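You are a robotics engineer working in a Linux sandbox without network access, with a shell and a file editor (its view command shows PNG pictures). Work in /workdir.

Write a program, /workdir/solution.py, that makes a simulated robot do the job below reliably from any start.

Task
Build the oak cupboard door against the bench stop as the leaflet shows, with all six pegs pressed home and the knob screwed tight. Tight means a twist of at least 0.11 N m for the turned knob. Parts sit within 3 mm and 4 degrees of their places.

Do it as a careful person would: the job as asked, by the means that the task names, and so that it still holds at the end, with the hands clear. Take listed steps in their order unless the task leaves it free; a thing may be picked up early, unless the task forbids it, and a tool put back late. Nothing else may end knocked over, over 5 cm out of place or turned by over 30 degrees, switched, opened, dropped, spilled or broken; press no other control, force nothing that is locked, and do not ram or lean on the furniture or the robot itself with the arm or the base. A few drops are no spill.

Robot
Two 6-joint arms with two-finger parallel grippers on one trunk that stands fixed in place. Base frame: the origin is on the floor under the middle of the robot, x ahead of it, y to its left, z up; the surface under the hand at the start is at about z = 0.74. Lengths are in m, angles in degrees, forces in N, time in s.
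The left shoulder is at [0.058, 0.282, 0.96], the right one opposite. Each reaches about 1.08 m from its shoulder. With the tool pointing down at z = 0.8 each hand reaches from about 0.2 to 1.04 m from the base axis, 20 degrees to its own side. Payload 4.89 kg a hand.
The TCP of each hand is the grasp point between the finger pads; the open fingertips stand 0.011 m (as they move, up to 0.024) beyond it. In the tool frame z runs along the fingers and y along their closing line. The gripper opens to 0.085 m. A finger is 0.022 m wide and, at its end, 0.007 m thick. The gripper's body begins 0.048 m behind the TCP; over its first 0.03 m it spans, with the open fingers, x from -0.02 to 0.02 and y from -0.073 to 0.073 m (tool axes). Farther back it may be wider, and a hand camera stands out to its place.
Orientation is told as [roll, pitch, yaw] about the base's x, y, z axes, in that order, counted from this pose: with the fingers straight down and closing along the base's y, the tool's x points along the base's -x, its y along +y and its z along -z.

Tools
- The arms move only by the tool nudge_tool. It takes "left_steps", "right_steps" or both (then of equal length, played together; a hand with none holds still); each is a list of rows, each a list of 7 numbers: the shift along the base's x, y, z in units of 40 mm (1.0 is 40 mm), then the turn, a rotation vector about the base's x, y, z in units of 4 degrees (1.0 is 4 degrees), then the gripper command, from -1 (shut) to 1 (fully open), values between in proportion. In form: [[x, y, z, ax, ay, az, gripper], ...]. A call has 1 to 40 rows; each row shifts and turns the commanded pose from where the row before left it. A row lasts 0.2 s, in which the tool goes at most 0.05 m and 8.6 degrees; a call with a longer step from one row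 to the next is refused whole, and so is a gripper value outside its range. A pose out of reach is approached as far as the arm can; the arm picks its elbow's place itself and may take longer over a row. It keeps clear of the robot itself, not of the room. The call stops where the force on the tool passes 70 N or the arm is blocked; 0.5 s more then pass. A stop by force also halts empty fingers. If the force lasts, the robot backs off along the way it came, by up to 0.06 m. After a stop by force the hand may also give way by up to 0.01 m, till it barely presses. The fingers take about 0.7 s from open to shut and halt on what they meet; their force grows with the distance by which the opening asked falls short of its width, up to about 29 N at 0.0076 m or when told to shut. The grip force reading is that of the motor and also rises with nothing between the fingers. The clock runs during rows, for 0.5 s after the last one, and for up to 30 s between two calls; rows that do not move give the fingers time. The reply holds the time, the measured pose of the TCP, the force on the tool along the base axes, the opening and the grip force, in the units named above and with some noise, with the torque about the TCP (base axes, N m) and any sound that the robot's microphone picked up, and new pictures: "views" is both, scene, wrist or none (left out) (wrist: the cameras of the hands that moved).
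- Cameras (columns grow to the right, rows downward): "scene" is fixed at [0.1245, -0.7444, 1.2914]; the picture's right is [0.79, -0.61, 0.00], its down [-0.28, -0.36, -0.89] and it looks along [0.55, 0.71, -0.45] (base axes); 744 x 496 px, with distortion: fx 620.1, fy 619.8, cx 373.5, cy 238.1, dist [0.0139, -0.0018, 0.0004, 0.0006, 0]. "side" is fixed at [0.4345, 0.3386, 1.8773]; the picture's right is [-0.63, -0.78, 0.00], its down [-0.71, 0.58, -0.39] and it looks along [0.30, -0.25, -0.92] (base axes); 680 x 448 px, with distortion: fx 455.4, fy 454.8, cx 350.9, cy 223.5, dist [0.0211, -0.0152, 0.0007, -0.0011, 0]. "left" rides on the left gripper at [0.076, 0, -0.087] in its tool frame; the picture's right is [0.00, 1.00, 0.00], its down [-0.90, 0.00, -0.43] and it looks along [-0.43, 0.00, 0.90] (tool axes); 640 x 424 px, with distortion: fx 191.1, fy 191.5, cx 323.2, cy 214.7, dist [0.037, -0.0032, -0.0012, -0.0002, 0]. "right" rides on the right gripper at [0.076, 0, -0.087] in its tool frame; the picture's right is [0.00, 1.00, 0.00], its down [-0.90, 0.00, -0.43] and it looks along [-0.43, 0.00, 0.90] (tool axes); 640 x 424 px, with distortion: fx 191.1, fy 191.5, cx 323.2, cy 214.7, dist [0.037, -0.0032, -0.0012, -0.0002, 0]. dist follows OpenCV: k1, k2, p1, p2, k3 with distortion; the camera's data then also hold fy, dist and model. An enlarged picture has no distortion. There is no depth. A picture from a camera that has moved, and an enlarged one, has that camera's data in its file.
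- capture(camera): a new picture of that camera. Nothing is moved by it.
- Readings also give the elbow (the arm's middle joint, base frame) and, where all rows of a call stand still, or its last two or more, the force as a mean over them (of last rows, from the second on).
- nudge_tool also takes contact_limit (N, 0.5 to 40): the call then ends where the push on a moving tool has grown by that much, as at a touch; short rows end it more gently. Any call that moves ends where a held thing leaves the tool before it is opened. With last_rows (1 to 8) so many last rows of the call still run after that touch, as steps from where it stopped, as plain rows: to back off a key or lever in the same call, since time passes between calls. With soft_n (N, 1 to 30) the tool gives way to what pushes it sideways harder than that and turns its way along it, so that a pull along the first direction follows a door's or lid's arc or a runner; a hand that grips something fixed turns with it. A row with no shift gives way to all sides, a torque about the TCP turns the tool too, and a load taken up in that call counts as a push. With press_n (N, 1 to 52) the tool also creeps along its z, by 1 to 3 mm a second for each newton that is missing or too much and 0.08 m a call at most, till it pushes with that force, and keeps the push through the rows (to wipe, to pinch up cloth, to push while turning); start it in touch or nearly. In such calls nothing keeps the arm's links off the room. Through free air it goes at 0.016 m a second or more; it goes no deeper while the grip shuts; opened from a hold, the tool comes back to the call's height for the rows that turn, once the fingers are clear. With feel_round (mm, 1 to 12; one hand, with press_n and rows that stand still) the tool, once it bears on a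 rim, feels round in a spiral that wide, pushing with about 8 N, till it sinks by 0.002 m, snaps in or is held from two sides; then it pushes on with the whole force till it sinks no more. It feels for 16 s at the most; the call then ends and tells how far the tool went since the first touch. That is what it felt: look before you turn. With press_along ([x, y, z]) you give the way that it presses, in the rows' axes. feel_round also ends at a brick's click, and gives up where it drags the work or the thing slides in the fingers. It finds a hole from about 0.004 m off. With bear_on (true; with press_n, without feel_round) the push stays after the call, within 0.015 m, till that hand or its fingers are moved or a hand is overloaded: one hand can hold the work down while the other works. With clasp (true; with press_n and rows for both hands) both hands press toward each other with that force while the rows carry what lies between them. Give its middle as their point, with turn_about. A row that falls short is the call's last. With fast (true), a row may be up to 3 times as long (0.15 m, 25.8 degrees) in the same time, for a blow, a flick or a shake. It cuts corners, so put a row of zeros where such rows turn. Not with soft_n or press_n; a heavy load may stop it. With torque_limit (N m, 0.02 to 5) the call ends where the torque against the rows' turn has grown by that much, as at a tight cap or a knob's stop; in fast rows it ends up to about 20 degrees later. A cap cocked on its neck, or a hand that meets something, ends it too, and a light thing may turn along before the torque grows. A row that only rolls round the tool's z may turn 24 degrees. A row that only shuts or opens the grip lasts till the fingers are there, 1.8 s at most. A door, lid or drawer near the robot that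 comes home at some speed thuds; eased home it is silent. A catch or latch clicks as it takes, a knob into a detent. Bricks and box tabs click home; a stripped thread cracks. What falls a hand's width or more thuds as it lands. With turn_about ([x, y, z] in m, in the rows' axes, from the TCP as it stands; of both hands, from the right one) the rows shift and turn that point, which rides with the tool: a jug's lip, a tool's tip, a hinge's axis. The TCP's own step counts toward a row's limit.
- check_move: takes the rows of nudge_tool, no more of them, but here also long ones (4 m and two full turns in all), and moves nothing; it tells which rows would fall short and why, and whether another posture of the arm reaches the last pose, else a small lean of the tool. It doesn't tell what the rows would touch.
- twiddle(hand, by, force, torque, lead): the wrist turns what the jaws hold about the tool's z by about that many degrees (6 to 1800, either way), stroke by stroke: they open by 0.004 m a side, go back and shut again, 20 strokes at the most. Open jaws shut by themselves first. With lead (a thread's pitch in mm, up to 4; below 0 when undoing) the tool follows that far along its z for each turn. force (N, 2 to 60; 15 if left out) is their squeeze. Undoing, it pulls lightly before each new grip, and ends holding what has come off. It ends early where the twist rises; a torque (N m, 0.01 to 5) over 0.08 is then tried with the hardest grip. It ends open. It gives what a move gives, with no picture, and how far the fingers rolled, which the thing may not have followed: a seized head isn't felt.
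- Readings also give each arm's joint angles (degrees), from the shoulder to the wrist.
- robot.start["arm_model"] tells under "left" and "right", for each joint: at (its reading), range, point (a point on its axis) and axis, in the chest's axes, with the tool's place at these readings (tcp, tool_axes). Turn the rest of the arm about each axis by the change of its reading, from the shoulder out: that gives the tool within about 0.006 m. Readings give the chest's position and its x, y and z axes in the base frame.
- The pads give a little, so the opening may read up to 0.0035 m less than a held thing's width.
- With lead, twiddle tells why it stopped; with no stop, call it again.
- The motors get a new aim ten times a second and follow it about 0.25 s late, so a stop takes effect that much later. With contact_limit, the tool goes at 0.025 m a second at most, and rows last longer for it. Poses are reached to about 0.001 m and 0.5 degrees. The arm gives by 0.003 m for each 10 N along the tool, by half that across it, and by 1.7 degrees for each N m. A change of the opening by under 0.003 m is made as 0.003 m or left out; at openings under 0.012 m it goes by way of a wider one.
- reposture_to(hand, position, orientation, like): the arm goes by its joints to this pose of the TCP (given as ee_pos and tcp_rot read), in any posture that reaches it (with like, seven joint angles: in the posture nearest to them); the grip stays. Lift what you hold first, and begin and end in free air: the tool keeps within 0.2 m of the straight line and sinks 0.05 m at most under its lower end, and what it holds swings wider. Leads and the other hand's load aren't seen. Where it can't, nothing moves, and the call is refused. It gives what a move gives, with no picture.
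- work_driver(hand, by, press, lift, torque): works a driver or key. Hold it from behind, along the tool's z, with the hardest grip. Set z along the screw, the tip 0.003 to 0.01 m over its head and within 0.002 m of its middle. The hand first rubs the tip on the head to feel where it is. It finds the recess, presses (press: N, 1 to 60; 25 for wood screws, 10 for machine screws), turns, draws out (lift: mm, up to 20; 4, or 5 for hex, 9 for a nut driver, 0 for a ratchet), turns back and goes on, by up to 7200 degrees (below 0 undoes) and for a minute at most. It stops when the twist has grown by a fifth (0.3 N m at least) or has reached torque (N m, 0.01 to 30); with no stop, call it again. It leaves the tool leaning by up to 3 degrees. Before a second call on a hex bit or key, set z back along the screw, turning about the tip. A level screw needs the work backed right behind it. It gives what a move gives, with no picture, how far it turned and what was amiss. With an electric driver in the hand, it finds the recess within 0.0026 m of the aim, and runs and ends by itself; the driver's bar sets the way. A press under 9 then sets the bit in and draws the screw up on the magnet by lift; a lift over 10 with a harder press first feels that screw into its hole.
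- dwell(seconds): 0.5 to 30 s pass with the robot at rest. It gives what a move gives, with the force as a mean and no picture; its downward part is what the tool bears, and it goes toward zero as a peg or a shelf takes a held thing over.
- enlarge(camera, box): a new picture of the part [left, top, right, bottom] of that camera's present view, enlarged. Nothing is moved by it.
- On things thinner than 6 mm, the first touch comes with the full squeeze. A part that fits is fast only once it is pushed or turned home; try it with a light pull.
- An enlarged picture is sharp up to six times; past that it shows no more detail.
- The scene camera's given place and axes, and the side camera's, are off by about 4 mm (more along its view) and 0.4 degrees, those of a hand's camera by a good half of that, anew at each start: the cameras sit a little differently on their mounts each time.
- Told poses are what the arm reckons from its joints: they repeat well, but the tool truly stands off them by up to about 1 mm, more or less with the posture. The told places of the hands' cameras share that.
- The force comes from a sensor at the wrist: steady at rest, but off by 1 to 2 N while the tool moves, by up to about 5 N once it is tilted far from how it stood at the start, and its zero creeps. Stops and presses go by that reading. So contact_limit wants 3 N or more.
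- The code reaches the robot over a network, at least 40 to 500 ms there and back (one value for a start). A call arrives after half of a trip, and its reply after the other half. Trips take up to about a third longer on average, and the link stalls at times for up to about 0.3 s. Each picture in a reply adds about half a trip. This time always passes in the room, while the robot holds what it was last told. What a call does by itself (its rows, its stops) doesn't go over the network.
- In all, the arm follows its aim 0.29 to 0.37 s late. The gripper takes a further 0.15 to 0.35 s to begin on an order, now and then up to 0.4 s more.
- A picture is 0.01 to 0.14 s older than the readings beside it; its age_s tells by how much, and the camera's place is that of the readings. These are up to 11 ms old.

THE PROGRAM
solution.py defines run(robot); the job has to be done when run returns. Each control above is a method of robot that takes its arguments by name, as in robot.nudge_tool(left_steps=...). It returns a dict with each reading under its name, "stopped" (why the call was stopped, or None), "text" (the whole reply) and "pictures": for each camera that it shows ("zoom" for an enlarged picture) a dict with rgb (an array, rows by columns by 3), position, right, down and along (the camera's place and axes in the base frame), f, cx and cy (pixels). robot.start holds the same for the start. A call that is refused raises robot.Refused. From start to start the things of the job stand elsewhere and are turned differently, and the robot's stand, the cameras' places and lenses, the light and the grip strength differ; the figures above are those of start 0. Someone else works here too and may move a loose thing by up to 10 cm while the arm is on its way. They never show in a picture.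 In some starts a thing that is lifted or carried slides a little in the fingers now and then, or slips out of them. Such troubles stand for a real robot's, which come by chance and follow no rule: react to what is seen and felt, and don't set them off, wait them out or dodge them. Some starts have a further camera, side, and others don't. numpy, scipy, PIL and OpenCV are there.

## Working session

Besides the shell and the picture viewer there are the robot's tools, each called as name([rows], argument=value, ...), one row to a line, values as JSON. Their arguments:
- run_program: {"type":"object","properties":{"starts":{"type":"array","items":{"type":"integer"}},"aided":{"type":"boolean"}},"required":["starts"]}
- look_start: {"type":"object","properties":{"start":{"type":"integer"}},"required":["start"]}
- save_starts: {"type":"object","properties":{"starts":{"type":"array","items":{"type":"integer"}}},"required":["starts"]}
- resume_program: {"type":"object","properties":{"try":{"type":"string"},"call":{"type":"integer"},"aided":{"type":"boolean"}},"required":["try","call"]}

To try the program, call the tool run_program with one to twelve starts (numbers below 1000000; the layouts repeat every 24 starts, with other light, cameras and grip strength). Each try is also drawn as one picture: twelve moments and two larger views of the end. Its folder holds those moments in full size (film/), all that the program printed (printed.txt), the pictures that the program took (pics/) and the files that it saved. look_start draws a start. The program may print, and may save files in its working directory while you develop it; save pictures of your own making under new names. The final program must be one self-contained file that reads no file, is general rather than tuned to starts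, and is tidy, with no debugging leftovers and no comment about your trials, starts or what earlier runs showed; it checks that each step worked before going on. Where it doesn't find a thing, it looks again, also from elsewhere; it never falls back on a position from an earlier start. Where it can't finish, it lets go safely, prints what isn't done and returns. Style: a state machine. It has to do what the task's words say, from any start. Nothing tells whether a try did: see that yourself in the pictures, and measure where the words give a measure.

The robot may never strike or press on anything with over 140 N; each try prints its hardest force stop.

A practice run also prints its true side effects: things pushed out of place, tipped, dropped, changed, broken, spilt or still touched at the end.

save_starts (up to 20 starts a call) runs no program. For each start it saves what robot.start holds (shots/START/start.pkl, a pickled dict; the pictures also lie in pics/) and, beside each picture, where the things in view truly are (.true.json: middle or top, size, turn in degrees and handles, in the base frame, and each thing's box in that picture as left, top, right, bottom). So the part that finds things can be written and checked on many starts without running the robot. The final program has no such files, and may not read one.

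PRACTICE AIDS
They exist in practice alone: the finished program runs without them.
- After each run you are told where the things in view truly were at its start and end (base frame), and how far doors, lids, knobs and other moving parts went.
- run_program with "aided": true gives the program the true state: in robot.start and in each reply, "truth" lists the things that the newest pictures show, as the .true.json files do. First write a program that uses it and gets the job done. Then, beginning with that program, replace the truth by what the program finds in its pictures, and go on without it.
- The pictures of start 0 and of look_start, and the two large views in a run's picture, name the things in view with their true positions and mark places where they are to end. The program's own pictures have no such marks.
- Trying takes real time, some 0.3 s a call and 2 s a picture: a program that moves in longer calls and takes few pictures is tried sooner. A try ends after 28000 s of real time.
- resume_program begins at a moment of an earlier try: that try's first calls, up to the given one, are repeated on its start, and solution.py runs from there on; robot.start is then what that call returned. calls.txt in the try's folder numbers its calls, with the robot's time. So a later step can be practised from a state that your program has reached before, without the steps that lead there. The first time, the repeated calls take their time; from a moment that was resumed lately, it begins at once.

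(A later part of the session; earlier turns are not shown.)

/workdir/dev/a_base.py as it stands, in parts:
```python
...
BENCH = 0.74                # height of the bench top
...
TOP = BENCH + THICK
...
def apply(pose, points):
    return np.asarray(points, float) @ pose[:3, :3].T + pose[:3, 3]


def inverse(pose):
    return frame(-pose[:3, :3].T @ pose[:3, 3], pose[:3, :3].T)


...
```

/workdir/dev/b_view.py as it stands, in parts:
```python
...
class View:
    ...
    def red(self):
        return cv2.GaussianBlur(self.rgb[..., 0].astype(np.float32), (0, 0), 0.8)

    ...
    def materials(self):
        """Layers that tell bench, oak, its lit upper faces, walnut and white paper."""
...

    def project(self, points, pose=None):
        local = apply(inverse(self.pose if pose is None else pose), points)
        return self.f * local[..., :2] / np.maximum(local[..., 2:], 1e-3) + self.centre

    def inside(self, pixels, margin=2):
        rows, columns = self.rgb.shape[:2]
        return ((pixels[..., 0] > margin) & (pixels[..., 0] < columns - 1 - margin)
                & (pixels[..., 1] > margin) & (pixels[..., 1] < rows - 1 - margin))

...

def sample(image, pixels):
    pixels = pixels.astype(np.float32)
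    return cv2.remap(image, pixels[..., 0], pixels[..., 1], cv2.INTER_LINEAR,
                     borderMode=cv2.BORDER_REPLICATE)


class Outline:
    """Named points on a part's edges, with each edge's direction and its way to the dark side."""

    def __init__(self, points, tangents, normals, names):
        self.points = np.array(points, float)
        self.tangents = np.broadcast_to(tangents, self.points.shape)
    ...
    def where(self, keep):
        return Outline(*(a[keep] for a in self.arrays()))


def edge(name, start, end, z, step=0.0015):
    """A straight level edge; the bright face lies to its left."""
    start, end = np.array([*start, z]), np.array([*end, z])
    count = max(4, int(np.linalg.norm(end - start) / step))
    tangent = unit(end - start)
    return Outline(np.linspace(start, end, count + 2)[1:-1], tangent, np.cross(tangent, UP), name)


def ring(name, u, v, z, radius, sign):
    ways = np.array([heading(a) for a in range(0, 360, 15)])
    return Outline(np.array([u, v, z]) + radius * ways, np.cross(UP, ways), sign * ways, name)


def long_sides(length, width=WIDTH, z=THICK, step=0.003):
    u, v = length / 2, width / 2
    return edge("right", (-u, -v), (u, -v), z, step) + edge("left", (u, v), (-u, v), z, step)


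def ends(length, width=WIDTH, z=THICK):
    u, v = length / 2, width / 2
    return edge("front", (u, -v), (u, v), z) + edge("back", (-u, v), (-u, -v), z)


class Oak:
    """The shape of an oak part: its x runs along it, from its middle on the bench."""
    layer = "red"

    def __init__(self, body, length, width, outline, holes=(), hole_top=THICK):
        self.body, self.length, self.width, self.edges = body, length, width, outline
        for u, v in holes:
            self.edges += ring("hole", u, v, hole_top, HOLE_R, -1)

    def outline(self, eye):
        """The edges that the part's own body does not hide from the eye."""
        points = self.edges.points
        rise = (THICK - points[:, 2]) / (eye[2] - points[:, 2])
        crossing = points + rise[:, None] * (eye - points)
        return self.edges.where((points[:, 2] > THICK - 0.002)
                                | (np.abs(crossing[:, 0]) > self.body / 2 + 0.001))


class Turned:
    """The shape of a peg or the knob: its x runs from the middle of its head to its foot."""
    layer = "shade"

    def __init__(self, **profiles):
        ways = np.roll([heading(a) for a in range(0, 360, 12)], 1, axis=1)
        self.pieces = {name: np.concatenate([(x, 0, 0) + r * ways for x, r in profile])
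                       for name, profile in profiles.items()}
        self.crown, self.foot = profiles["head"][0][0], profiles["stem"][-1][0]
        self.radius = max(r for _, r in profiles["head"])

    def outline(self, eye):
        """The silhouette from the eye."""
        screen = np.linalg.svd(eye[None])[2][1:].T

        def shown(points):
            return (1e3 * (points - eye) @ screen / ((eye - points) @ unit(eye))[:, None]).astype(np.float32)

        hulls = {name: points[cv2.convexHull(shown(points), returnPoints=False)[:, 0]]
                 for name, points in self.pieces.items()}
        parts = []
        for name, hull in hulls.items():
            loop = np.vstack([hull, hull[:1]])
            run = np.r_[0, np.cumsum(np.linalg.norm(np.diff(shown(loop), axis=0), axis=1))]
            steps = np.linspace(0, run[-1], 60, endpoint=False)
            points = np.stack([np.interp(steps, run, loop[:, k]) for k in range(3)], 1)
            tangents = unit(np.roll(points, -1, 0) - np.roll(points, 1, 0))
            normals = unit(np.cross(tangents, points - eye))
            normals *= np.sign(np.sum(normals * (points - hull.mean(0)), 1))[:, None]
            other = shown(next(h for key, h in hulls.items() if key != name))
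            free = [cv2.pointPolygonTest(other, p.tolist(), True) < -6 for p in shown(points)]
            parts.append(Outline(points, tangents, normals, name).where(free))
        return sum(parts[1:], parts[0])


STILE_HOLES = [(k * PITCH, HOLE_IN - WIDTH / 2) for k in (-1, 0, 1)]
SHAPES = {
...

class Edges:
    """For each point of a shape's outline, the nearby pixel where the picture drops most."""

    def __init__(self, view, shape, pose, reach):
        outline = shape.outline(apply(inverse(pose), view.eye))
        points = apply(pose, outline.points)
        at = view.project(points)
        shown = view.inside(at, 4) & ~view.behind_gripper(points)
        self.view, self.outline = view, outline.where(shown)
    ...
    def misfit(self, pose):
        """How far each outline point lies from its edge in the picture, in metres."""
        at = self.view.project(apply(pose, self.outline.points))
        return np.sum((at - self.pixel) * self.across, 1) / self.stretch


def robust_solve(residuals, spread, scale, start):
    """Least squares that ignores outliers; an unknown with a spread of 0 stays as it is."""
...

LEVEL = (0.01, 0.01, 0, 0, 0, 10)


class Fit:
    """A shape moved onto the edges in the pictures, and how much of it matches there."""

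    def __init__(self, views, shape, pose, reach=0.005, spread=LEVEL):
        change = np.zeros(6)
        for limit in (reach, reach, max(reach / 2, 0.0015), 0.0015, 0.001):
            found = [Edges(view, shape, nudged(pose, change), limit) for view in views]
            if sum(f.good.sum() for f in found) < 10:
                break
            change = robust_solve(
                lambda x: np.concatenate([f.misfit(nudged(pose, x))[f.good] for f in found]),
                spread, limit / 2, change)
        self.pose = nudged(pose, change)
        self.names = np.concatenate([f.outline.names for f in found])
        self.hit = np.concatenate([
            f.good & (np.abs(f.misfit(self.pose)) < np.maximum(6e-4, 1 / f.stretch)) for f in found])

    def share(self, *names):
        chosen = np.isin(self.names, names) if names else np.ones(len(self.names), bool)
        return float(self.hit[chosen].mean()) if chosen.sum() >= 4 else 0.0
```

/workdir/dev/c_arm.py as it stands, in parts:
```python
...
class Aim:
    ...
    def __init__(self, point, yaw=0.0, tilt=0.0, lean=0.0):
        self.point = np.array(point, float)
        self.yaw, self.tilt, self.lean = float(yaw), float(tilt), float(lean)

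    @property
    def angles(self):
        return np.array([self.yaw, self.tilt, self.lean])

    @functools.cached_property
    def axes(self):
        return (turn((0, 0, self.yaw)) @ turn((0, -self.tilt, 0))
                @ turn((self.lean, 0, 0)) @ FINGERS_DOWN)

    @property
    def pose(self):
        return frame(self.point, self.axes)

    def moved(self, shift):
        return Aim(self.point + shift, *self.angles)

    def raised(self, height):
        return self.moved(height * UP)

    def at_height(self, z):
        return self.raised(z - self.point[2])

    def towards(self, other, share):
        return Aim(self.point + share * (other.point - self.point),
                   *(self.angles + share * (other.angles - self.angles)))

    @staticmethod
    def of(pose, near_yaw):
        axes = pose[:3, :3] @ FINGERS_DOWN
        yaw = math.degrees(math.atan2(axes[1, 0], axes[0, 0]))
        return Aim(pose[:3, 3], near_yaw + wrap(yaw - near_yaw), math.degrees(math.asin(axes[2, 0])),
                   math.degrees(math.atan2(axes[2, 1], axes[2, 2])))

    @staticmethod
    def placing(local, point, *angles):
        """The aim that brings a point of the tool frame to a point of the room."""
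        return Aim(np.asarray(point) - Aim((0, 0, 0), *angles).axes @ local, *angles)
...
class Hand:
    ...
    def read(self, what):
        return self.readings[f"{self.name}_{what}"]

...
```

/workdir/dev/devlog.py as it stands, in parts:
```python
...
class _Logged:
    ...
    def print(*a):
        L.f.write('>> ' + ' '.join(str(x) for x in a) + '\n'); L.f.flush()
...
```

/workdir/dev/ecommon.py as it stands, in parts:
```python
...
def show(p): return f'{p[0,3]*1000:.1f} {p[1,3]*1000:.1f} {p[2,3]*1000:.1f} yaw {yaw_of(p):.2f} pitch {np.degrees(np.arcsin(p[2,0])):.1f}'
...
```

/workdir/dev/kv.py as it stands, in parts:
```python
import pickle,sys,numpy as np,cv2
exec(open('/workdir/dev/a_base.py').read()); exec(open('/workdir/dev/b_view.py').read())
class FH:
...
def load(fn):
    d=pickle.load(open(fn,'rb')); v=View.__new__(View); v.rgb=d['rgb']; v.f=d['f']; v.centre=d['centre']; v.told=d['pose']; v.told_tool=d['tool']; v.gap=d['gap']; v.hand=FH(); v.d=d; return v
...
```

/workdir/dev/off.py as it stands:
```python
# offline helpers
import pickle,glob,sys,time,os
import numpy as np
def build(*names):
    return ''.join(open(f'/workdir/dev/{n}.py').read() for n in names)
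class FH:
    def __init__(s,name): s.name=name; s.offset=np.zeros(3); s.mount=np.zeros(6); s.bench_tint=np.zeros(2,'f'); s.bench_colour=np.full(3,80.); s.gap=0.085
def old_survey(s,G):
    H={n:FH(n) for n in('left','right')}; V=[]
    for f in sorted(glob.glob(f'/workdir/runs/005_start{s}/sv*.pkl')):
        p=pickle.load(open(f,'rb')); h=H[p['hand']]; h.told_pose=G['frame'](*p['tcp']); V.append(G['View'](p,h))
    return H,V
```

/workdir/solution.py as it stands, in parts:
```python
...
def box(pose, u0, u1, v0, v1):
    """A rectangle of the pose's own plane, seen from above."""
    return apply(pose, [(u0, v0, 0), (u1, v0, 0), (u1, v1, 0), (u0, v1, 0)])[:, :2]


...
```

View /tmp/a.png

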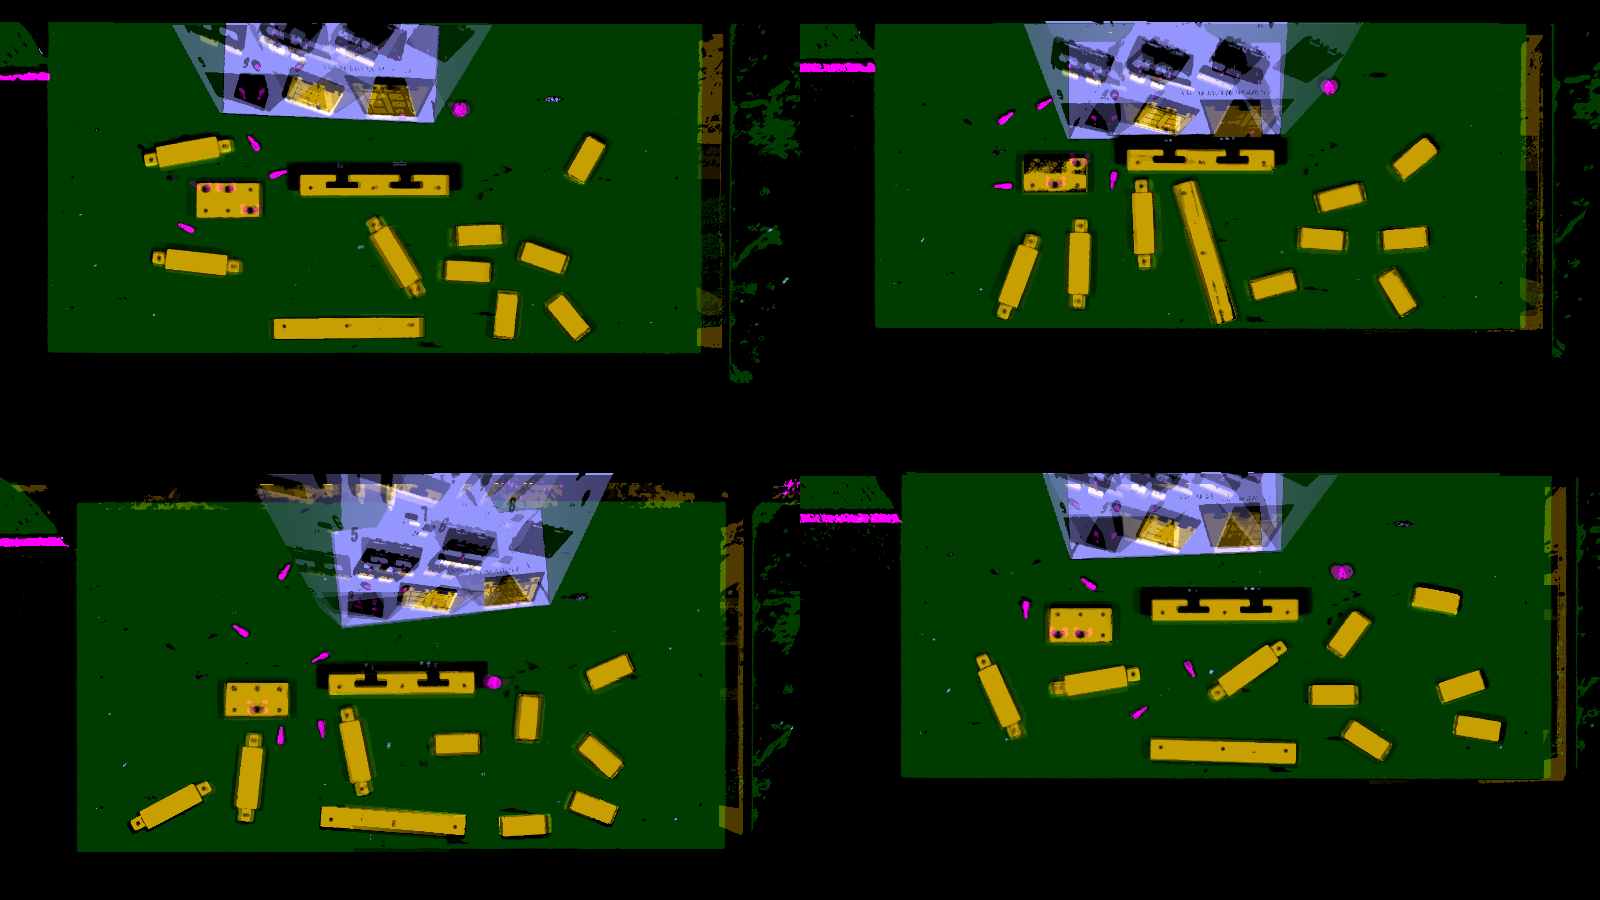

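```bash
cd /workdir/dev; cat > t7.py <<'EOF'
from off import *
exec(build('a_base','b_view','c_arm'))
def w(s,c,r): 
    i=s-24; c-=800*(i%2); r-=450*(i//2); return np.array([0.3+(449-r)*0.002,-0.8+(799-c)*0.002])
pts={24:dict(rack=(228,199,TOP),board=(480,235,TOP),peg=(253,141,.75),knob=(460,109,.768),stop=(373,168,.756)),25:dict(rack=(1045,165,TOP),board=(1322,239,TOP),peg=(1003,120,.75),knob=(1329,87,.768),stop=(1205,143,.756)),
26:dict(rack=(245,698,TOP),board=(457,743,TOP),peg=(238,629,.75),knob=(493,682,.768),stop=(400,667,.756)),27:dict(rack=(1080,620,TOP),board=(1333,694,TOP),peg=(1086,581,.75),knob=(1342,572,.768),stop=(1222,594,.756))}
for s in (24,25,26,27):
    H,V=old_survey(s,globals())
    for h in H.values():
        P=np.array([[(x,y,BENCH) for x in np.arange(.58,.9,.008)] for y in np.arange(-.5,.5,.008)]); T=[];C=[]
        for v in V:
            if v.hand is h:
                px=v.project(P); ok=v.inside(px); T.append(sample(v.tint,px)[ok]); C.append(sample(v.rgb,px)[ok])
        h.bench_tint=np.median(np.concatenate(T),0); h.bench_colour=np.median(np.concatenate(C),0)
    for n,(c,r,z) in pts[s].items():
        p=np.array([[[*w(s,c,r),z]]]); o=[]
        for v in V:
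            px=v.project(p)
            if v.inside(px,5).all():
                b=v.materials()[...,0]>0; med=np.median(v.red[b])
                o.append((*(sample(v.tint,px)[0,0]-v.hand.bench_tint),sample(v.red,px)[0,0]/med))
        print(s,n,' | '.join('%.2f %.2f %.2f'%a for a in o))
    print([int(np.median(v.red[v.materials()[...,0]>0])) for v in V])
EOF
python3 t7.py
```

```text
24 rack 0.05 0.47 2.23 | 0.06 0.48 2.44 | 0.06 0.47 2.51 | 0.05 0.48 2.22
24 board 0.00 0.56 2.25 | -0.00 0.57 2.07
24 peg 0.24 0.58 1.24 | 0.19 0.44 1.09
24 knob 0.15 0.25 1.04 | 0.23 0.51 1.35 | 0.18 0.54 1.34
24 stop 0.20 0.29 1.24 | 0.22 0.31 1.25 | 0.22 0.31 1.25 | 0.22 0.28 1.28
[69, 88, 72, 91, 67, 91, 63, 93, 66, 91, 68, 85]
25 rack 0.07 0.43 2.45 | 0.05 0.42 2.44 | 0.06 0.42 2.54 | 0.07 0.43 2.41
25 board 0.01 0.47 2.24 | 0.01 0.49 2.20 | 0.01 0.50 2.24 | 0.01 0.49 2.28
25 peg 0.23 0.53 1.26 | 0.23 0.57 1.38
25 knob 0.19 0.41 1.26 | 0.21 0.45 1.29
25 stop 0.22 0.29 1.28 | 0.24 0.26 1.22
[91, 107, 95, 102, 83, 104, 95, 94, 90, 104, 91, 95]
26 rack 0.05 0.47 2.41 | 0.05 0.47 2.29 | 0.04 0.48 2.32 | 0.05 0.47 2.38
26 board -0.01 0.57 2.39 | 0.01 0.54 2.38 | 0.01 0.53 2.41
26 peg 0.22 0.53 1.23 | 0.20 0.57 1.14 | 0.22 0.58 1.26 | 0.21 0.55 1.14
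26 knob 0.21 0.53 1.35 | 0.24 0.50 1.37
26 stop 0.22 0.29 1.26 | 0.22 0.30 1.30 | 0.22 0.31 1.33 | 0.21 0.30 1.26
[72, 72, 84, 66, 77, 73, 78, 69, 73, 66, 79, 70]
27 rack 0.08 0.46 2.44 | 0.08 0.47 2.45 | 0.07 0.47 2.37 | 0.07 0.46 2.58
27 board -0.00 0.52 2.33 | -0.01 0.53 2.25 | -0.01 0.53 2.31 | -0.00 0.53 2.35
27 peg 0.25 0.52 1.10 | 0.17 0.29 1.06
27 knob 0.22 0.52 1.28 | 0.23 0.52 1.31
27 stop 0.24 0.31 1.26 | 0.23 0.29 1.24
[79, 80, 82, 78, 81, 76, 78, 76, 85, 75, 78, 71]
```

```bash
cd /workdir/dev; ls ../runs/010_start0/gr*.pkl; cat > t8.py <<'EOF'
from kv import *
import glob
ims=[]
for f in sorted(glob.glob('../runs/010_start0/gr*.pkl')):
    v=load(f); P=[x for k,x in v.d.items() if isinstance(x,np.ndarray) and x.shape==(4,4) and k not in('pose','tool')]
    if not P: print(f,v.d.keys()); continue
    P=P[0]; e=apply(inverse(P),v.eye); s=np.sign(e[1])
    x,z=np.meshgrid(np.arange(-.05,.05,.0004),np.arange(.030,-.008,-.0002))
    im=sample(v.rgb,v.project(apply(P,np.dstack([x,np.full_like(x,s*.02),z])))); ims.append(im)
    prof=np.median(im[...,0],1)[::5]; print(f[-10:],np.round(e,3),' '.join('%d'%a for a in prof))
if ims: cv2.imwrite('/tmp/a.png',np.hstack(ims)[...,::-1])
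EOF
python3 t8.py; grep -n "gr" e[3-8].py | head
```

```text
../runs/010_start0/gr0-1.pkl
../runs/010_start0/gr01.pkl
../runs/010_start0/gr11.pkl
../runs/010_start0/gr21.pkl
/gr0-1.pkl [-0.001 -0.127  0.175] 166 165 165 165 165 166 166 165 125 73 59 56 56 54 52 24 18 26 38 50 58 66 62 53 51 47 43 39 35 33 34 38 43 48 52 55 58 60
0/gr01.pkl [-0.001  0.132  0.176] 146 146 146 148 150 151 154 155 157 159 123 61 51 45 42 42 42 41 41 40 40 39 39 39 38 37 35 32 29 26 21 20 21 23 28 32 37 41
0/gr11.pkl [-0.001  0.132  0.175] 148 148 148 148 149 151 153 155 158 160 156 118 80 77 76 76 75 74 73 72 71 69 68 66 64 62 60 57 54 50 46 42 31 28 32 38 45 50
0/gr21.pkl [-0.002  0.132  0.176] 164 164 166 169 171 173 174 175 176 164 107 86 85 83 82 79 67 29 28 31 36 42 46 58 68 68 67 63 57 54 44 27 27 31 37 42 45 48
e5.py:3:    # gripper portraits
e6.py:9:            h.move(a,still=2); keep(f'gr{k}{s}',h.look(corners(p,0.2,0.07)),part=p)
```

```bash
cd /workdir; ls runs/021_start0/pics | head -8; ls runs/021_start0/pics | wc -l; head -3 runs/021_start0/calls.txt; du -sh runs; df -h /workdir | tail -1
```

```text
274_zoom.json
274_zoom.png
281_zoom.json
281_zoom.png
291_zoom.json
291_zoom.png
293_zoom.json
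293_zoom.png
16
1 4.3 s nudge_tool
2 8.1 s nudge_tool
3 8.6 s enlarge
379M	runs
/dev/vda        252G  1.9G   80G   3% /
```

```bash
cd /workdir/dev; mkdir -p old; cp a_base.py b_view.py c_arm.py devlog.py old/
cat > a_base.py <<'EOF'
"""Builds the oak cupboard door against the bench stop.

The hand cameras map the bench and measure every part. A state machine works
through the leaflet's steps, one action at a time, and checks each action by
sight and by touch; after any surprise it lets go and maps the bench anew.
Lengths are in metres, angles in degrees, forces in newtons.
"""
import collections
import enum
import functools
import itertools
import math

import cv2
import numpy as np
from scipy import ndimage
from scipy.spatial import ConvexHull
from scipy.spatial.transform import Rotation

# ------------------------------------------------------------------ the kit
KIT = {"stile": 2, "rack": 1, "rail": 3, "board": 6, "knob": 1, "peg": 6}
BENCH = 0.74                # height of the bench top
THICK = 0.021               # thickness of stiles, rails and boards
TOP = BENCH + THICK
WIDTH = 0.040               # their common width
TENON_TOP = 0.014           # upper face of tenons and tongues, over the bench
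PITCH = 0.125               # from rail to rail
HOLE_IN = 0.015             # from a joint's face to its peg hole
HOLE_R = 0.0042
STILE_LEN = 0.290
STUD_AT = -0.0625           # the knob's stud, along the closing stile
RAIL_BODY, RAIL_LEN, TENON_WIDE = 0.1212, 0.178, 0.024
BOARD_BODY, BOARD_LEN = 0.083, 0.094
RACK_LEN, RACK_WIDE = 0.125, 0.070
RACK_HOLES = [(u, v) for u in (-0.045, 0.0, 0.045) for v in (-0.021, 0.021)]
PEG_HOME = TOP + 0.017      # a peg's crown when it is pressed home
SHEET_LEAN, SHEET_HIGH = 30, 0.31

UP = np.array([0.0, 0.0, 1.0])


class Trouble(Exception):
    """An action did not go as it should; the state machine decides what follows."""


# ------------------------------------------------------------------ geometry
def wrap(angle, period=360.0):
    return (angle + period / 2) % period - period / 2


def heading(yaw):
    return np.array([math.cos(math.radians(yaw)), math.sin(math.radians(yaw)), 0.0])


def bearing(vector):
    return math.degrees(math.atan2(vector[1], vector[0]))


def turn(rotvec):
    return cv2.Rodrigues(np.radians(np.array(rotvec, float)))[0]


def turn_between(start, end):
    return Rotation.from_matrix(end[:3, :3] @ start[:3, :3].T).as_rotvec(degrees=True)


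def length(vectors):
    return np.linalg.norm(vectors, axis=-1)


def unit(vectors):
    return vectors / (length(vectors)[..., None] + 1e-12)


def frame(origin=(0, 0, 0), axes=None):
    pose = np.eye(4)
    pose[:3, 3] = origin
    if axes is not None:
        pose[:3, :3] = axes
    return pose


def flat(x, y, yaw=0.0, z=BENCH):
    """The frame of something that lies level."""
    return frame((x, y, z), turn((0, 0, yaw)))


def upright(point, spin=0.0):
    """The frame of a peg or the knob that stands on its foot."""
    return frame(point, turn((0, 0, spin)) @ turn((0, 90, 0)))


def nudged(pose, change, axes=None):
    """The pose shifted, and turned about its origin, in the given axes or else its own."""
    axes = pose[:3, :3] if axes is None else axes
    return frame(pose[:3, 3] + axes @ change[:3], turn(axes @ change[3:]) @ pose[:3, :3])


def apply(pose, points):
    return np.asarray(points, float) @ pose[:3, :3].T + pose[:3, 3]


def inverse(pose):
    return frame(-pose[:3, :3].T @ pose[:3, 3], pose[:3, :3].T)


def yaw_of(pose):
    return bearing(pose[:3, 0])


def cloud(low, high, step):
    """Points all over the surface of a box."""
    ticks = [np.linspace(a, b, max(2, math.ceil((b - a) / step) + 1)) for a, b in zip(low, high)]
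    points = np.stack(np.meshgrid(*ticks), -1).reshape(-1, 3)
    return points[((points == low) | (points == high)).any(1)]


class Block:
    """A box in the room."""

    def __init__(self, pose, low, high):
        self.pose, self.half = pose @ frame(np.add(low, high) / 2), np.subtract(high, low) / 2

    @property
    def corners(self):
        return apply(self.pose, cloud(-self.half, self.half, math.inf))

    def distance(self, points):
        """How far the points lie outside the box; below 0 they lie inside."""
        out = np.abs((points - self.pose[:3, 3]) @ self.pose[:3, :3]) - self.half
        return length(np.maximum(out, 0)) + np.minimum(out.max(-1), 0)
EOF
python3 - <<'EOF'
s=open('b_view.py').read()
a=s.index('    @functools.cached_property\n    def walnut'); b=s.index('    def project(')
s=s[:a]+'''    @functools.cached_property
    def walnut(self):
        """About 100 on the dark wood of pegs and knob, and near 0 on bench and oak."""
        purple, warm = cv2.split(self.tint - self.hand.bench_tint)
        return 100 * np.clip(np.minimum(purple / 0.23, (warm - 0.08) / 0.44), -0.2, 1.1)

    @functools.cached_property
    def shade(self):
        """Like walnut, but also about 100 on dark wood that lies in the gripper's shadow."""
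        light = cv2.GaussianBlur(self.rgb[..., 1].astype(np.float32), (0, 0), 0.8) / self.hand.bench_light
        return np.maximum(self.walnut, 100 * np.clip((0.62 - light) / 0.3, -0.2, 1.1))

    @functools.cached_property
    def materials(self):
        """Masks of the bench, the lit upper faces of oak, walnut and white paper."""
        purple, warm = cv2.split(self.tint - self.hand.bench_tint)
        bench = (np.abs(purple) < 0.11) & (np.abs(warm) < 0.2) & (self.red > 20)
        light = self.red / np.median(self.red[bench] if bench.any() else self.red)
        masks = {"bench": bench,
                 "oak": (warm > 0.3) & (purple < 0.16) & (light > 1.55),
                 "walnut": (self.walnut > 62) & (light < 1.9) & (self.red > 25),
                 "paper": (purple > 0.11) & (np.abs(warm) < 0.25) & (light > 1.45)}
        return {name: mask.astype(np.float32) for name, mask in masks.items()}

'''+s[b:]
a=s.index('class Oak:'); b=s.index('class Edges:')
s=s[:a]+'''class Oak:
    """The shape of an oak part: its x runs along it, from its middle on the bench."""
    layer, material = "red", "oak"

    def __init__(self, body, width, height, edges, extra=(), holes=(), hole_top=THICK):
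        self.body, self.width, self.height, self.rim = body, width, height, edges
        self.edges = sum((ring("hole", u, v, hole_top, HOLE_R, -1) for u, v in holes), edges)
        self.boxes = [((-body / 2, -width / 2, 0), (body / 2, width / 2, height)), *extra]
        self.points = np.concatenate([cloud(low, high, 0.012) for low, high in self.boxes])
        self.core = cloud((0.01 - body / 2, -0.004, height), (body / 2 - 0.01, 0.004, height), 0.01)

    def outline(self, eye):
        """The edges that the part's own body does not hide from the eye."""
        points = self.edges.points
        rise = (self.height - points[:, 2]) / (eye[2] - points[:, 2])
        crossing = points + rise[:, None] * (eye - points)
        return self.edges.where((points[:, 2] > self.height - 0.002)
                                | (np.abs(crossing[:, 0]) > self.body / 2 + 0.001))


class Turned:
    """The shape of a peg or the knob: its x runs from the middle of its head to its foot."""
    layer, material = "shade", "walnut"

    def __init__(self, **profiles):
        ways = np.roll([heading(a) for a in range(0, 360, 12)], 1, axis=1)
        self.pieces = {name: np.concatenate([(x, 0, 0) + r * ways for x, r in profile])
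                       for name, profile in profiles.items()}
        self.points = np.concatenate(list(self.pieces.values()))[::3]
        self.boxes = [(points.min(0), points.max(0)) for points in self.pieces.values()]
        self.crown, self.foot = self.points[:, 0].min(), self.points[:, 0].max()
        self.width = 2 * max(r for _, r in profiles["head"])
        self.core = np.linspace((self.crown + 0.004, 0, 0), (self.foot - 0.006, 0, 0), 8)
        self.rim = self.outline(UP)

'''+s[s.index('    def outline(self, eye):\n        """The silhouette'):s.index('STILE_HOLES =')]+'''def tongues(span, wide, low=THICK - TENON_TOP, high=TENON_TOP):
    return [((-span / 2, -wide / 2, low), (span / 2, wide / 2, high))]


def on_edge(body, span, wide):
    """The shape of a rail or board that stands on a long side."""
    top = (WIDTH + wide) / 2
    return Oak(body, THICK, WIDTH, long_sides(body - 0.004, THICK, WIDTH) + ends(span, 0.006, top),
               tongues(span, 0.007, WIDTH - top, top))


SHAPES = {
    # A stile's mortises open to its right side.
    "stile": Oak(STILE_LEN, WIDTH, THICK, long_sides(STILE_LEN, step=0.005) + ends(STILE_LEN),
                 [((STUD_AT - 0.003, -0.003, THICK), (STUD_AT + 0.003, 0.003, THICK + 0.009))],
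                 [(k * PITCH, HOLE_IN - WIDTH / 2) for k in (-1, 0, 1)]),
    "rack": Oak(RACK_LEN, RACK_WIDE, 0.023,
                long_sides(RACK_LEN, RACK_WIDE, 0.023) + ends(RACK_LEN, RACK_WIDE, 0.023)),
    "rail": Oak(RAIL_BODY, WIDTH, THICK, long_sides(RAIL_BODY) + ends(RAIL_LEN, TENON_WIDE - 0.005, TENON_TOP),
                tongues(RAIL_LEN, TENON_WIDE), [(k * (RAIL_BODY / 2 + HOLE_IN), 0) for k in (-1, 1)], TENON_TOP),
    "board": Oak(BOARD_BODY, WIDTH, THICK, long_sides(BOARD_BODY - 0.003, WIDTH - 0.001, THICK - 0.0005, 0.002)
                 + ends(BOARD_LEN, WIDTH - 0.006, TENON_TOP), tongues(BOARD_LEN, WIDTH)),
    "peg": Turned(head=[(-0.008, 0.0047), (-0.0065, 0.0066), (0.008, 0.0066)],
                  stem=[(0.008, 0.0039), (0.0225, 0.0039), (0.028, 0.002)]),
    "knob": Turned(head=[(-0.0093, 0.004), (-0.008, 0.0088), (-0.004, 0.0138), (0.0034, 0.0138), (0.01, 0.0074)],
                   stem=[(0.01, 0.0074), (0.02, 0.0074)]),
}
ON_EDGE = {"rail": on_edge(RAIL_BODY, RAIL_LEN, TENON_WIDE), "board": on_edge(BOARD_BODY, BOARD_LEN, WIDTH)}


'''+s[b:]
a=s.index('LEVEL = (')
s=s[:a]+'''LEVEL = (0.01, 0.01, 0, 0, 0, 10)
ANY_WAY = (0.005, 0.005, 0.003, 5, 5, 5)


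class Fit:
    """A shape moved onto the edges in the pictures, and how much of it matches there."""

    def __init__(self, views, shape, pose, reach=0.005, spread=LEVEL, axes=np.eye(3)):
        change = np.zeros(6)
        for limit in (reach, reach, max(reach / 2, 0.0015), 0.0015, 0.001):
            found = [Edges(view, shape, nudged(pose, change, axes), limit) for view in views]
            if sum(f.good.sum() for f in found) < 10:
                break
            change = robust_solve(
                lambda x: np.concatenate([f.misfit(nudged(pose, x, axes))[f.good] for f in found]),
                spread, limit / 2, change)
        self.shape, self.pose = shape, nudged(pose, change, axes)
        self.names = np.concatenate([f.outline.names for f in found])
        self.hit = np.concatenate([
            f.good & (np.abs(f.misfit(self.pose)) < np.maximum(6e-4, 1 / f.stretch)) for f in found])

    def share(self, *names):
        chosen = np.isin(self.names, names) if names else np.ones(len(self.names), bool)
        return float(self.hit[chosen].mean()) if chosen.sum() >= 4 else 0.0


def calibrate(hand, views, shape, pose):
    """Finds how the hand's camera is mounted, from views of one part; gives that part's fit."""
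    change = np.r_[hand.mount, np.zeros(6)]

    def misfits(x):
        hand.mount = x[:6]
        return np.concatenate([f.misfit(nudged(pose, x[6:]))[f.good] for f in found])

    for reach in (0.009, 0.007, 0.004, 0.002, 0.001):
        found = [Edges(view, shape, nudged(pose, change[6:]), reach) for view in views]
        change = robust_solve(misfits, (0.005,) * 3 + (0.5,) * 3 + (0.02, 0.02, 0.003, 0, 0, 5), reach / 2, change)
        hand.mount = change[:6]
    return Fit(views, shape, nudged(pose, change[6:]), 0.0015)
'''
s=s.replace('''    def project(self, points, pose=None):
        local = apply(inverse(self.pose if pose is None else pose), points)''','''    def project(self, points):
        local = apply(inverse(self.pose), points)''')
s=s.replace('def long_sides(length, width=WIDTH, z=THICK, step=0.003):\n    u, v = length / 2','def long_sides(span, width=WIDTH, z=THICK, step=0.003):\n    u, v = span / 2').replace('def ends(length, width=WIDTH, z=THICK):\n    u, v = length / 2','def ends(span, width=WIDTH, z=THICK):\n    u, v = span / 2')
s=s.replace('np.linalg.norm(end - start)','length(end - start)').replace('np.linalg.norm(np.diff(shown(loop), axis=0), axis=1)','length(np.diff(shown(loop), axis=0))')
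s=s.replace('''def sample(image, pixels):
    pixels = pixels.astype(np.float32)
    return cv2.remap(image, pixels[..., 0], pixels[..., 1], cv2.INTER_LINEAR,
                     borderMode=cv2.BORDER_REPLICATE)
''','''def sample(image, pixels):
    """The image's values at a table of pixels."""
    return cv2.remap(image, np.clip(pixels, -9, 9999).astype(np.float32), None, cv2.INTER_LINEAR,
                     borderMode=cv2.BORDER_REPLICATE)


def paint(image, pixels, value):
    """Fills the convex hull of the pixels."""
    corners = cv2.convexHull(np.round(np.clip(pixels, -9999, 9999) * 16).astype(np.int32))
    cv2.fillConvexPoly(image, corners, value, shift=4)
''')
open('b_view.py','w').write(s)
EOF
cat > d_scene.py <<'EOF'


# ------------------------------------------------------------------ the bench and what lies on it
CELL, GRID_START = 0.002, np.array([0.28, -0.85])
GRID = GRID_START + CELL * np.dstack(np.mgrid[:470, :850])


def cells(points):
    """Where the points fall in a map of the bench, as pixels."""
    return ((points[..., :2] - GRID_START) / CELL)[..., ::-1]


def places(pixels):
    return GRID_START + CELL * np.asarray(pixels, float)[..., ::-1]


class Part:
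    """A piece of the kit. A rail also knows which of its sides (1 left, -1 right) have a groove."""

    def __init__(self, kind, pose, shape=None):
        self.kind, self.pose, self.shape = kind, pose, shape or SHAPES[kind]
        self.fitted, self.grooves = False, {}

    @property
    def centre(self):
        return self.pose[:3, 3]

    @property
    def points(self):
        return apply(self.pose, self.shape.points)

    @property
    def blocks(self):
        return [Block(self.pose, low, high) for low, high in self.shape.boxes]

    @property
    def askew(self):
        """Whether it is an oak part that does not lie flat on the bench."""
        return isinstance(self.shape, Oak) and (self.shape is not SHAPES[self.kind]
                                                or self.pose[2, 2] < 0.999 or self.centre[2] > BENCH + 0.003)

    @property
    def freedom(self):
        """The ways in which a closer look may correct its pose."""
        return ANY_WAY if self.askew else LEVEL


class Scene:
    """What is known of the bench. The door's frame lies in the middle of the hinge stile's
    mortise face, with its x towards the stop."""

    def __init__(self):
        self.parts = []
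        self.hinge = self.stop = self.bench = self.sheet = self.sheet_wide = None

    @property
    def door(self):
        return self.hinge.pose @ flat(0, -WIDTH / 2, 90, 0)

    def on_door(self, x, y, yaw=0.0):
        return self.door @ flat(x, y, yaw, 0)

    def in_door(self, pose):
        """The x, y and yaw of a pose in the door's frame."""
        local = inverse(self.door) @ pose
        return local[0, 3], local[1, 3], yaw_of(local)

    def loose(self, *kinds):
        return [p for p in self.parts if not p.fitted and p.kind in (kinds or KIT.keys() - {"rack"})]

    def fitted(self, kind):
        return [p for p in self.parts if p.fitted and p.kind == kind]

    def missing(self):
        return collections.Counter(KIT) - collections.Counter(p.kind for p in self.parts)

    @property
    def stop_blocks(self):
        if self.stop is None:
            return []
        return [Block(self.stop, (x, y, 0), (0.058, y + wide, 0.017))
                for x, y, wide in ((WIDTH, -0.168, 0.336), (0.003, -0.168, 0.022), (0.003, 0.146, 0.022))]

    @property
    def leaflet(self):
        return Block(self.sheet, (0, -self.sheet_wide / 2, 0), (0.15, self.sheet_wide / 2, SHEET_HIGH))

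    def blocks(self, *without):
        return self.stop_blocks + [b for p in self.parts if p not in without for b in p.blocks]

    def heights(self, *without):
        """A map of how high things stand over the bench."""
        heights = np.zeros(GRID.shape[:2], np.float32)
        for corners in sorted((b.corners for b in self.blocks(*without)), key=lambda c: c[:, 2].max()):
            paint(heights, cells(corners), corners[:, 2].max() - BENCH)
        return heights

    def from_edge(self, points):
        """How far the points lie inside the bench's edge."""
        return -(points[..., :2] @ self.bench[:, :2].T + self.bench[:, 2]).max(-1)

    def behind_leaflet(self, eye, points):
        local, eye = apply(inverse(self.sheet), points), apply(inverse(self.sheet), eye)
        share = -eye[0] / np.maximum(local[..., :1] - eye[0], 1e-6)
        crossing = eye + share * (local - eye)
        return ((local[..., 0] > -0.004) & (np.abs(crossing[..., 1]) < self.sheet_wide / 2 + 0.008)
                & (crossing[..., 2] < SHEET_HIGH))


class Survey:
    """Pictures of the whole bench, and the search for the parts in them."""

    def __init__(self, scene, views):
        self.scene, self.views = scene, views
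        self.chance = np.random.default_rng()

    def find_fixtures(self):
        """Learns the bench's colour and outline, and where the leaflet stands."""
        probes = cloud((0.55, -0.5, BENCH), (0.9, 0.5, BENCH), 0.01)[None]
        for hand in {view.hand for view in self.views}:
            seen = [(view, view.project(probes)) for view in self.views if view.hand is hand]
            hand.bench_tint = np.median(np.concatenate([sample(v.tint, p)[v.inside(p)] for v, p in seen]), 0)
            hand.bench_light = np.median(np.concatenate([sample(v.rgb, p)[v.inside(p)] for v, p in seen])[:, 1])
        self.scene.sheet = None
        bench = self.blobs(self.mosaic([v.materials["bench"] for v in self.views], BENCH) > 0.5, 7)
        if not bench:
            raise Trouble("the bench was not seen")
        self.scene.bench = ConvexHull(bench[0]).equations
        paper = self.mosaic([v.materials["paper"] for v in self.views], BENCH) > 0.5
        sheet = self.blobs(paper & (self.scene.from_edge(GRID) > 0), 1)
        if not sheet:
            raise Trouble("the leaflet was not seen")
        corners = cv2.approxPolyDP(cv2.convexHull(sheet[0].astype(np.float32)), 0.006, True)[:, 0]
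        start, end = max(zip(corners, np.roll(corners, -1, 0)), key=lambda side: side[0][1] - side[1][1])
        self.scene.sheet_wide = max(float(length(end - start)), 0.41)
        self.scene.sheet = (flat(*(start + end) / 2, bearing(end - start) + 90)
                            @ frame(axes=turn((0, SHEET_LEAN, 0))))

    def sees(self, view, points):
        """The points' pixels, and a weight that favours a steep and free line of sight."""
        pixels = view.project(points)
        weight = view.inside(pixels) * unit(view.eye - points)[..., 2] ** 4
        if self.scene.sheet is not None:
            weight[weight > 0] *= ~self.scene.behind_leaflet(view.eye, points[weight > 0])
        return pixels, weight

    def mosaic(self, images, z):
        """A map of the images' mean, for things at the height z."""
        points = np.dstack([GRID, np.full(GRID.shape[:2], z)])
        total, weights = 0.0, 1e-9
        for view, image in zip(self.views, images):
            band = np.abs(GRID[0, :, 1] - view.eye[1]) < 0.45
            pixels, weight = np.zeros(GRID.shape), np.zeros(GRID.shape[:2])
            pixels[:, band], weight[:, band] = self.sees(view, points[:, band])
            total, weights = total + weight * sample(image, pixels), weights + weight
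        return total / weights

    @staticmethod
    def blobs(mask, least_width):
        """The places of each patch of a map, the largest first."""
        mask = cv2.morphologyEx(mask.astype(np.uint8), cv2.MORPH_OPEN, np.ones((least_width,) * 2, np.uint8))
        count, labels, stats, _ = cv2.connectedComponentsWithStats(mask, connectivity=4)
        order = sorted(range(1, count), key=lambda k: -stats[k, cv2.CC_STAT_AREA])
        return [GRID[labels == k] for k in order if stats[k, cv2.CC_STAT_AREA] >= 20]

    def unexplained(self, view, material):
        """The view's mask of a material, less the parts that are known already."""
        mask = view.materials[material].copy()
        for part in self.scene.parts:
            if part.shape.material == material:
                for block in part.blocks:
                    block.half += 0.002
                    paint(mask, view.project(block.corners), 0)
        return mask

    def leftovers(self, material):
        z, level, width = (TOP, 0.5, 5) if material == "oak" else (BENCH + 0.011, 0.35, 2)
        layer = self.mosaic([self.unexplained(view, material) for view in self.views], z)
        return self.blobs((layer > level) & (self.scene.from_edge(GRID) > 0), width)

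    def views_of(self, point):
        weights = [self.sees(view, point[None])[1][0] * view.inside(view.project(point), 12) for view in self.views]
        return [self.views[k] for k in np.argsort(weights)[::-1][:4] if weights[k] > 0]

    def colour_share(self, part, masks):
        """How much of the part's middle lies on the masks."""
        core = apply(part.pose, part.shape.core)[None]
        shares = [sample(masks(view), view.project(core)).mean() for view in self.views_of(part.centre)]
        return np.mean(shares) if shares else 0.0

    def weigh(self, part, reach=0.006, spread=None):
        """Moves a guessed part onto the pictures; tells how well it matches, from 0 to 1."""
        views, material = self.views_of(part.centre), part.shape.material
        if not views or self.colour_share(part, lambda view: view.materials[material]) < 0.3:
            return 0.0
        fit = Fit(views, part.shape, part.pose, reach, spread or part.freedom)
        part.pose = fit.pose
        if any(other.kind == part.kind and length(other.centre - part.centre) < 0.011 for other in self.scene.parts):
            return 0.0
        if material == "walnut":
            return min(fit.share(), self.colour_share(part, lambda view: self.unexplained(view, material)))
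        return 0.6 * fit.share("left", "right") + 0.25 * fit.share("front", "back") + 0.15 * max(
            fit.share("hole"), fit.share("front", "back") * (part.kind != "stile"))

    def accept(self, guesses, least=0.55, **options):
        """Adds the best of the guessed parts to the scene, if it matches well enough."""
        scored = [(self.weigh(p, **options), p) for p in guesses if self.scene.missing()[p.kind]]
        score, best = max(scored, key=lambda pair: pair[0], default=(0, None))
        if score >= least:
            self.scene.parts.append(best)
        return score >= least

    def guesses(self, blob, material):
        """Parts that might lie squarely where the patch is."""
        middle, size, yaw = cv2.minAreaRect(blob.astype(np.float32))
        yaw += 90 * (size[1] > size[0])
        if material == "oak":
            for kind in ("stile", "rack", "rail", "board"):
                shape = SHAPES[kind]
                if (shape.body - 0.02 < max(size) < np.ptp(shape.points[:, 0]) + 0.02
                        and abs(min(size) - shape.width) < 0.014):
                    yield from (Part(kind, flat(*middle, yaw + flip)) for flip in (0, 180)[:1 + (kind == "stile")])
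        else:
            yield Part("knob", upright((*middle, BENCH + SHAPES["knob"].foot)))
            for way in (yaw, yaw + 180):
                yield Part("peg", flat(*(middle - 0.008 * heading(way)[:2]), way, BENCH + SHAPES["peg"].width / 2))

    def hunt(self, kind, shape, seeds):
        """Guesses for a part that lies any way on top of the known things, by a narrowing random search."""
        heights = cv2.erode(self.scene.heights(), np.ones((2, 2), np.uint8))
        rim = shape.rim.where(slice(None, None, len(shape.rim.points) // 36))
        views = self.views_of(np.array([*seeds.mean(0), TOP]))[:3]
        images = [np.log(view.red + 10) if shape.material == "oak" else view.walnut / 200 for view in views]
        size = np.ptp(shape.points[:, 0])
        scatter = np.array([0.003, 0.003, 0.4 / size, 0.3 / size, 7 * (shape.material == "oak")])

        def posed(tries):
            axes = Rotation.from_euler("ZYX", tries[:, 2:], degrees=True).as_matrix()
            origins = np.c_[tries[:, :2], np.zeros(len(tries))]
            body = origins[:, None] + shape.points[::3] @ axes.transpose(0, 2, 1)
            origins[:, 2] = BENCH + (sample(heights, cells(body)) - body[..., 2]).max(1)
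            return origins, axes

        def scores(tries, gap):
            (origins, axes), total = posed(tries), np.zeros(len(tries))
            inner, outer = (origins[:, None] + (rim.points + k * gap * rim.normals) @ axes.transpose(0, 2, 1)
                            for k in (-1, 1))
            for view, image in zip(views, images):
                within, beyond = view.project(inner), view.project(outer)
                step = np.clip(sample(image, within) - sample(image, beyond), -0.1, 0.25)
                total += (step * sample(view.materials[shape.material], within)).mean(1)
            return total

        count = 30000
        tries = np.c_[self.chance.choice(seeds, count) + self.chance.normal(0, size / 8, (count, 2)),
                      self.chance.uniform(-180, 180, count),
                      self.chance.normal(0, (min(1.1 / size, 18), 2 * scatter[4]), (count, 2))
                      * (self.chance.random((count, 2)) < 0.5)]
        for share in (1, 0.7, 0.5, 0.35, 0.25, 0.15, 0.1):
            best = tries[np.argsort(-scores(tries, max(min(0.006, size / 10) * share, 0.0012)))[:int(300 * share)]]
            tries = np.r_[best, self.chance.choice(best, 4000) + self.chance.normal(0, share * scatter, (4000, 5))]
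        return [Part(kind, frame(origin, axes), shape) for origin, axes in zip(*posed(best[::10]))]

    def search(self, kind, lost_at):
        """Looks for a part that leans on others or lies on top of them."""
        regions = self.leftovers(SHAPES[kind].material)[:4]
        if lost_at is not None and SHAPES[kind].material == "oak":
            near = (length(GRID - lost_at[:2]) < 0.1) & (self.scene.heights() > 0)
            regions += [GRID[near]] * (3 * near.any())
        for seeds in regions:
            guesses = [guess for shape in (SHAPES[kind], ON_EDGE.get(kind)) if shape
                       for guess in self.hunt(kind, shape, seeds)]
            if kind == "knob":
                guesses += [Part(kind, frame((*seeds.mean(0), BENCH + z), turn((0, pitch, 0))))
                            for z, pitch in ((-SHAPES[kind].crown, -90), (THICK + SHAPES[kind].foot, 90))]
            if self.accept(guesses, 0.5, reach=0.003, spread=ANY_WAY):
                return True
        return False

    def find_parts(self, material, earlier):
        """Finds the parts that lie squarely on the bench, or where they were before."""
        for blob in self.leftovers(material):
            self.accept(self.guesses(blob, material))
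        for part in earlier:
            if part.shape.material == material:
                self.accept([part], 0.5, reach=0.003)

    def find_stiles(self):
        """A first search, before the cameras are calibrated; the hinge stile is the farther one."""
        self.scene.parts = []
        for blob in self.leftovers("oak"):
            self.scene.parts += [guess for guess in self.guesses(blob, "oak") if guess.kind == "stile"][:1]
        if len(self.scene.parts) != 2:
            raise Trouble("the two stiles were not found")
        hinge = max(self.scene.parts, key=lambda part: part.centre[0])
        hinge.pose, hinge.fitted = flat(*hinge.centre[:2], wrap(yaw_of(hinge.pose) + 90, 180) - 90), True
        self.scene.hinge = hinge

    def find_all(self, lost_at):
        """Replaces the scene's loose parts by those that the pictures show."""
        scene = self.scene
        earlier = [p for p in scene.parts if not p.fitted]
        scene.parts = [p for p in scene.parts if p.fitted]
        self.find_parts("oak", earlier)
        for rack in scene.loose("rack"):
            for u, v in RACK_HOLES:
                self.accept([Part("peg", upright(apply(rack.pose, (u, v, 0.032))))], 0.5, reach=0.002)
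        self.find_parts("walnut", earlier)
        for kind, count in scene.missing().items():
            for _ in range(count):
                self.search(kind, lost_at)
        for rail, old in itertools.product(scene.loose("rail"), earlier):
            if old.kind == "rail" and length(old.centre - rail.centre) < 0.005 and not rail.askew:
                same_way = rail.pose[:3, 0] @ old.pose[:3, 0]
                if abs(same_way) > 0.99:
                    rail.grooves = {side * round(same_way): seen for side, seen in old.grooves.items()}
EOF
cat > t6.py <<'EOF'
from off import *
exec(build('a_base','b_view','d_scene'))
ow=Survey.weigh
def weigh(s,p,**k):
    r=ow(s,p,**k); print(f'{p.kind[:3]}{r:.2f}',end=' '); return r
Survey.weigh=weigh
for s in (24,25,26,27):
    H,V=old_survey(s,globals()); sc=Scene(); sv=Survey(sc,V)
    if s==24:
        H['left'].mount=np.zeros(6)
    t=time.time(); sv.find_fixtures(); print('sheet',sc.sheet[:3,3].round(3),round(bearing(sc.sheet[:3,1])-90,1),sc.sheet_wide,time.time()-t); sv.find_stiles(); print(sc.door[:3,3],yaw_of(sc.door),time.time()-t)
    sc.stop=sc.door
    Survey.search=lambda *a:False
    sv.find_all(None); print(); print(sc.missing(),time.time()-t)
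EOF
python3 t6.py
```

```text
sheet [0.966 0.141 0.74 ] -2.2 0.4223031997680664 1.2101211547851562
[0.80800001 0.05       0.74      ] 0.0 1.706754207611084
sti0.79 sti0.67 rac0.83 rai0.18 rai0.83 rai0.89 boa0.72 boa0.60 boa0.57 boa0.58 boa0.49 boa0.59 peg0.00 peg0.33 peg0.31 peg0.00 peg0.31 peg0.00 kno0.35 peg0.17 peg0.25 kno0.17 peg0.62 peg0.40 kno0.14 peg0.25 peg0.46 kno0.15 peg0.57 peg0.34 kno0.24 peg0.13 peg0.15 kno0.14 peg0.00 peg0.00 kno0.16 peg0.44 peg0.40 kno0.08 peg0.09 peg0.00 
Counter({'peg': 4, 'rail': 1, 'board': 1, 'knob': 1}) 4.138732433319092
sheet [0.928 0.051 0.74 ] 1.6 0.42217057943344116 0.9525716304779053
[ 0.85900001 -0.00299999  0.74      ] 0.0 1.50156831741333
sti0.39 sti0.46 rac0.82 rai0.83 rai0.52 rai0.78 boa0.46 boa0.35 boa0.49 boa0.48 boa0.45 boa0.56 sti0.38 peg0.29 peg0.00 peg0.00 peg0.30 peg0.00 peg0.00 kno0.28 peg0.31 peg0.35 kno0.35 peg0.20 peg0.14 kno0.19 peg0.31 peg0.55 kno0.14 peg0.48 peg0.27 kno0.18 peg0.45 peg0.60 kno0.16 peg0.59 peg0.30 kno0.14 peg0.09 peg0.00 kno0.06 peg0.12 peg0.12 
Counter({'board': 5, 'peg': 3, 'stile': 1, 'rail': 1, 'knob': 1}) 4.426767110824585
sheet [ 0.868 -0.093  0.74 ] 6.1 0.41633161902427673 1.1850454807281494
[ 0.71239919 -0.00452859  0.74      ] 1.0230170488357464 1.829667091369629
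sti0.24 sti0.32 rac0.74 rai0.51 rai0.52 rai0.93 boa0.35 boa0.32 boa0.49 boa0.67 boa0.57 boa0.40 sti0.22 peg0.00 peg0.00 peg0.00 peg0.34 peg0.00 peg0.00 kno0.42 peg0.14 peg0.21 kno0.18 peg0.32 peg0.43 kno0.12 peg0.31 peg0.38 kno0.09 peg0.42 peg0.23 kno0.12 peg0.45 peg0.24 kno0.18 peg0.36 peg0.35 kno0.27 peg0.26 peg0.30 kno0.00 peg0.35 peg0.27 
Counter({'peg': 6, 'board': 4, 'rail': 2, 'stile': 1, 'knob': 1}) 4.725616216659546
sheet [0.991 0.047 0.74 ] 2.5 0.41838738322257996 1.1130034923553467
[ 0.85900001 -0.05200003  0.74      ] 0.0 1.651423692703247
sti0.55 sti0.47 rac0.41 rai0.73 rai0.78 rai0.52 boa0.58 boa0.48 boa0.50 boa0.46 boa0.46 boa0.68 sti0.54 kno0.57 peg0.18 peg0.19 peg0.52 peg0.29 peg0.49 peg0.29 peg0.25 peg0.43 peg0.27 peg0.39 peg0.22 peg0.30 peg0.14 peg0.13 
Counter({'peg': 6, 'board': 4, 'rack': 1, 'rail': 1}) 4.136286497116089
```

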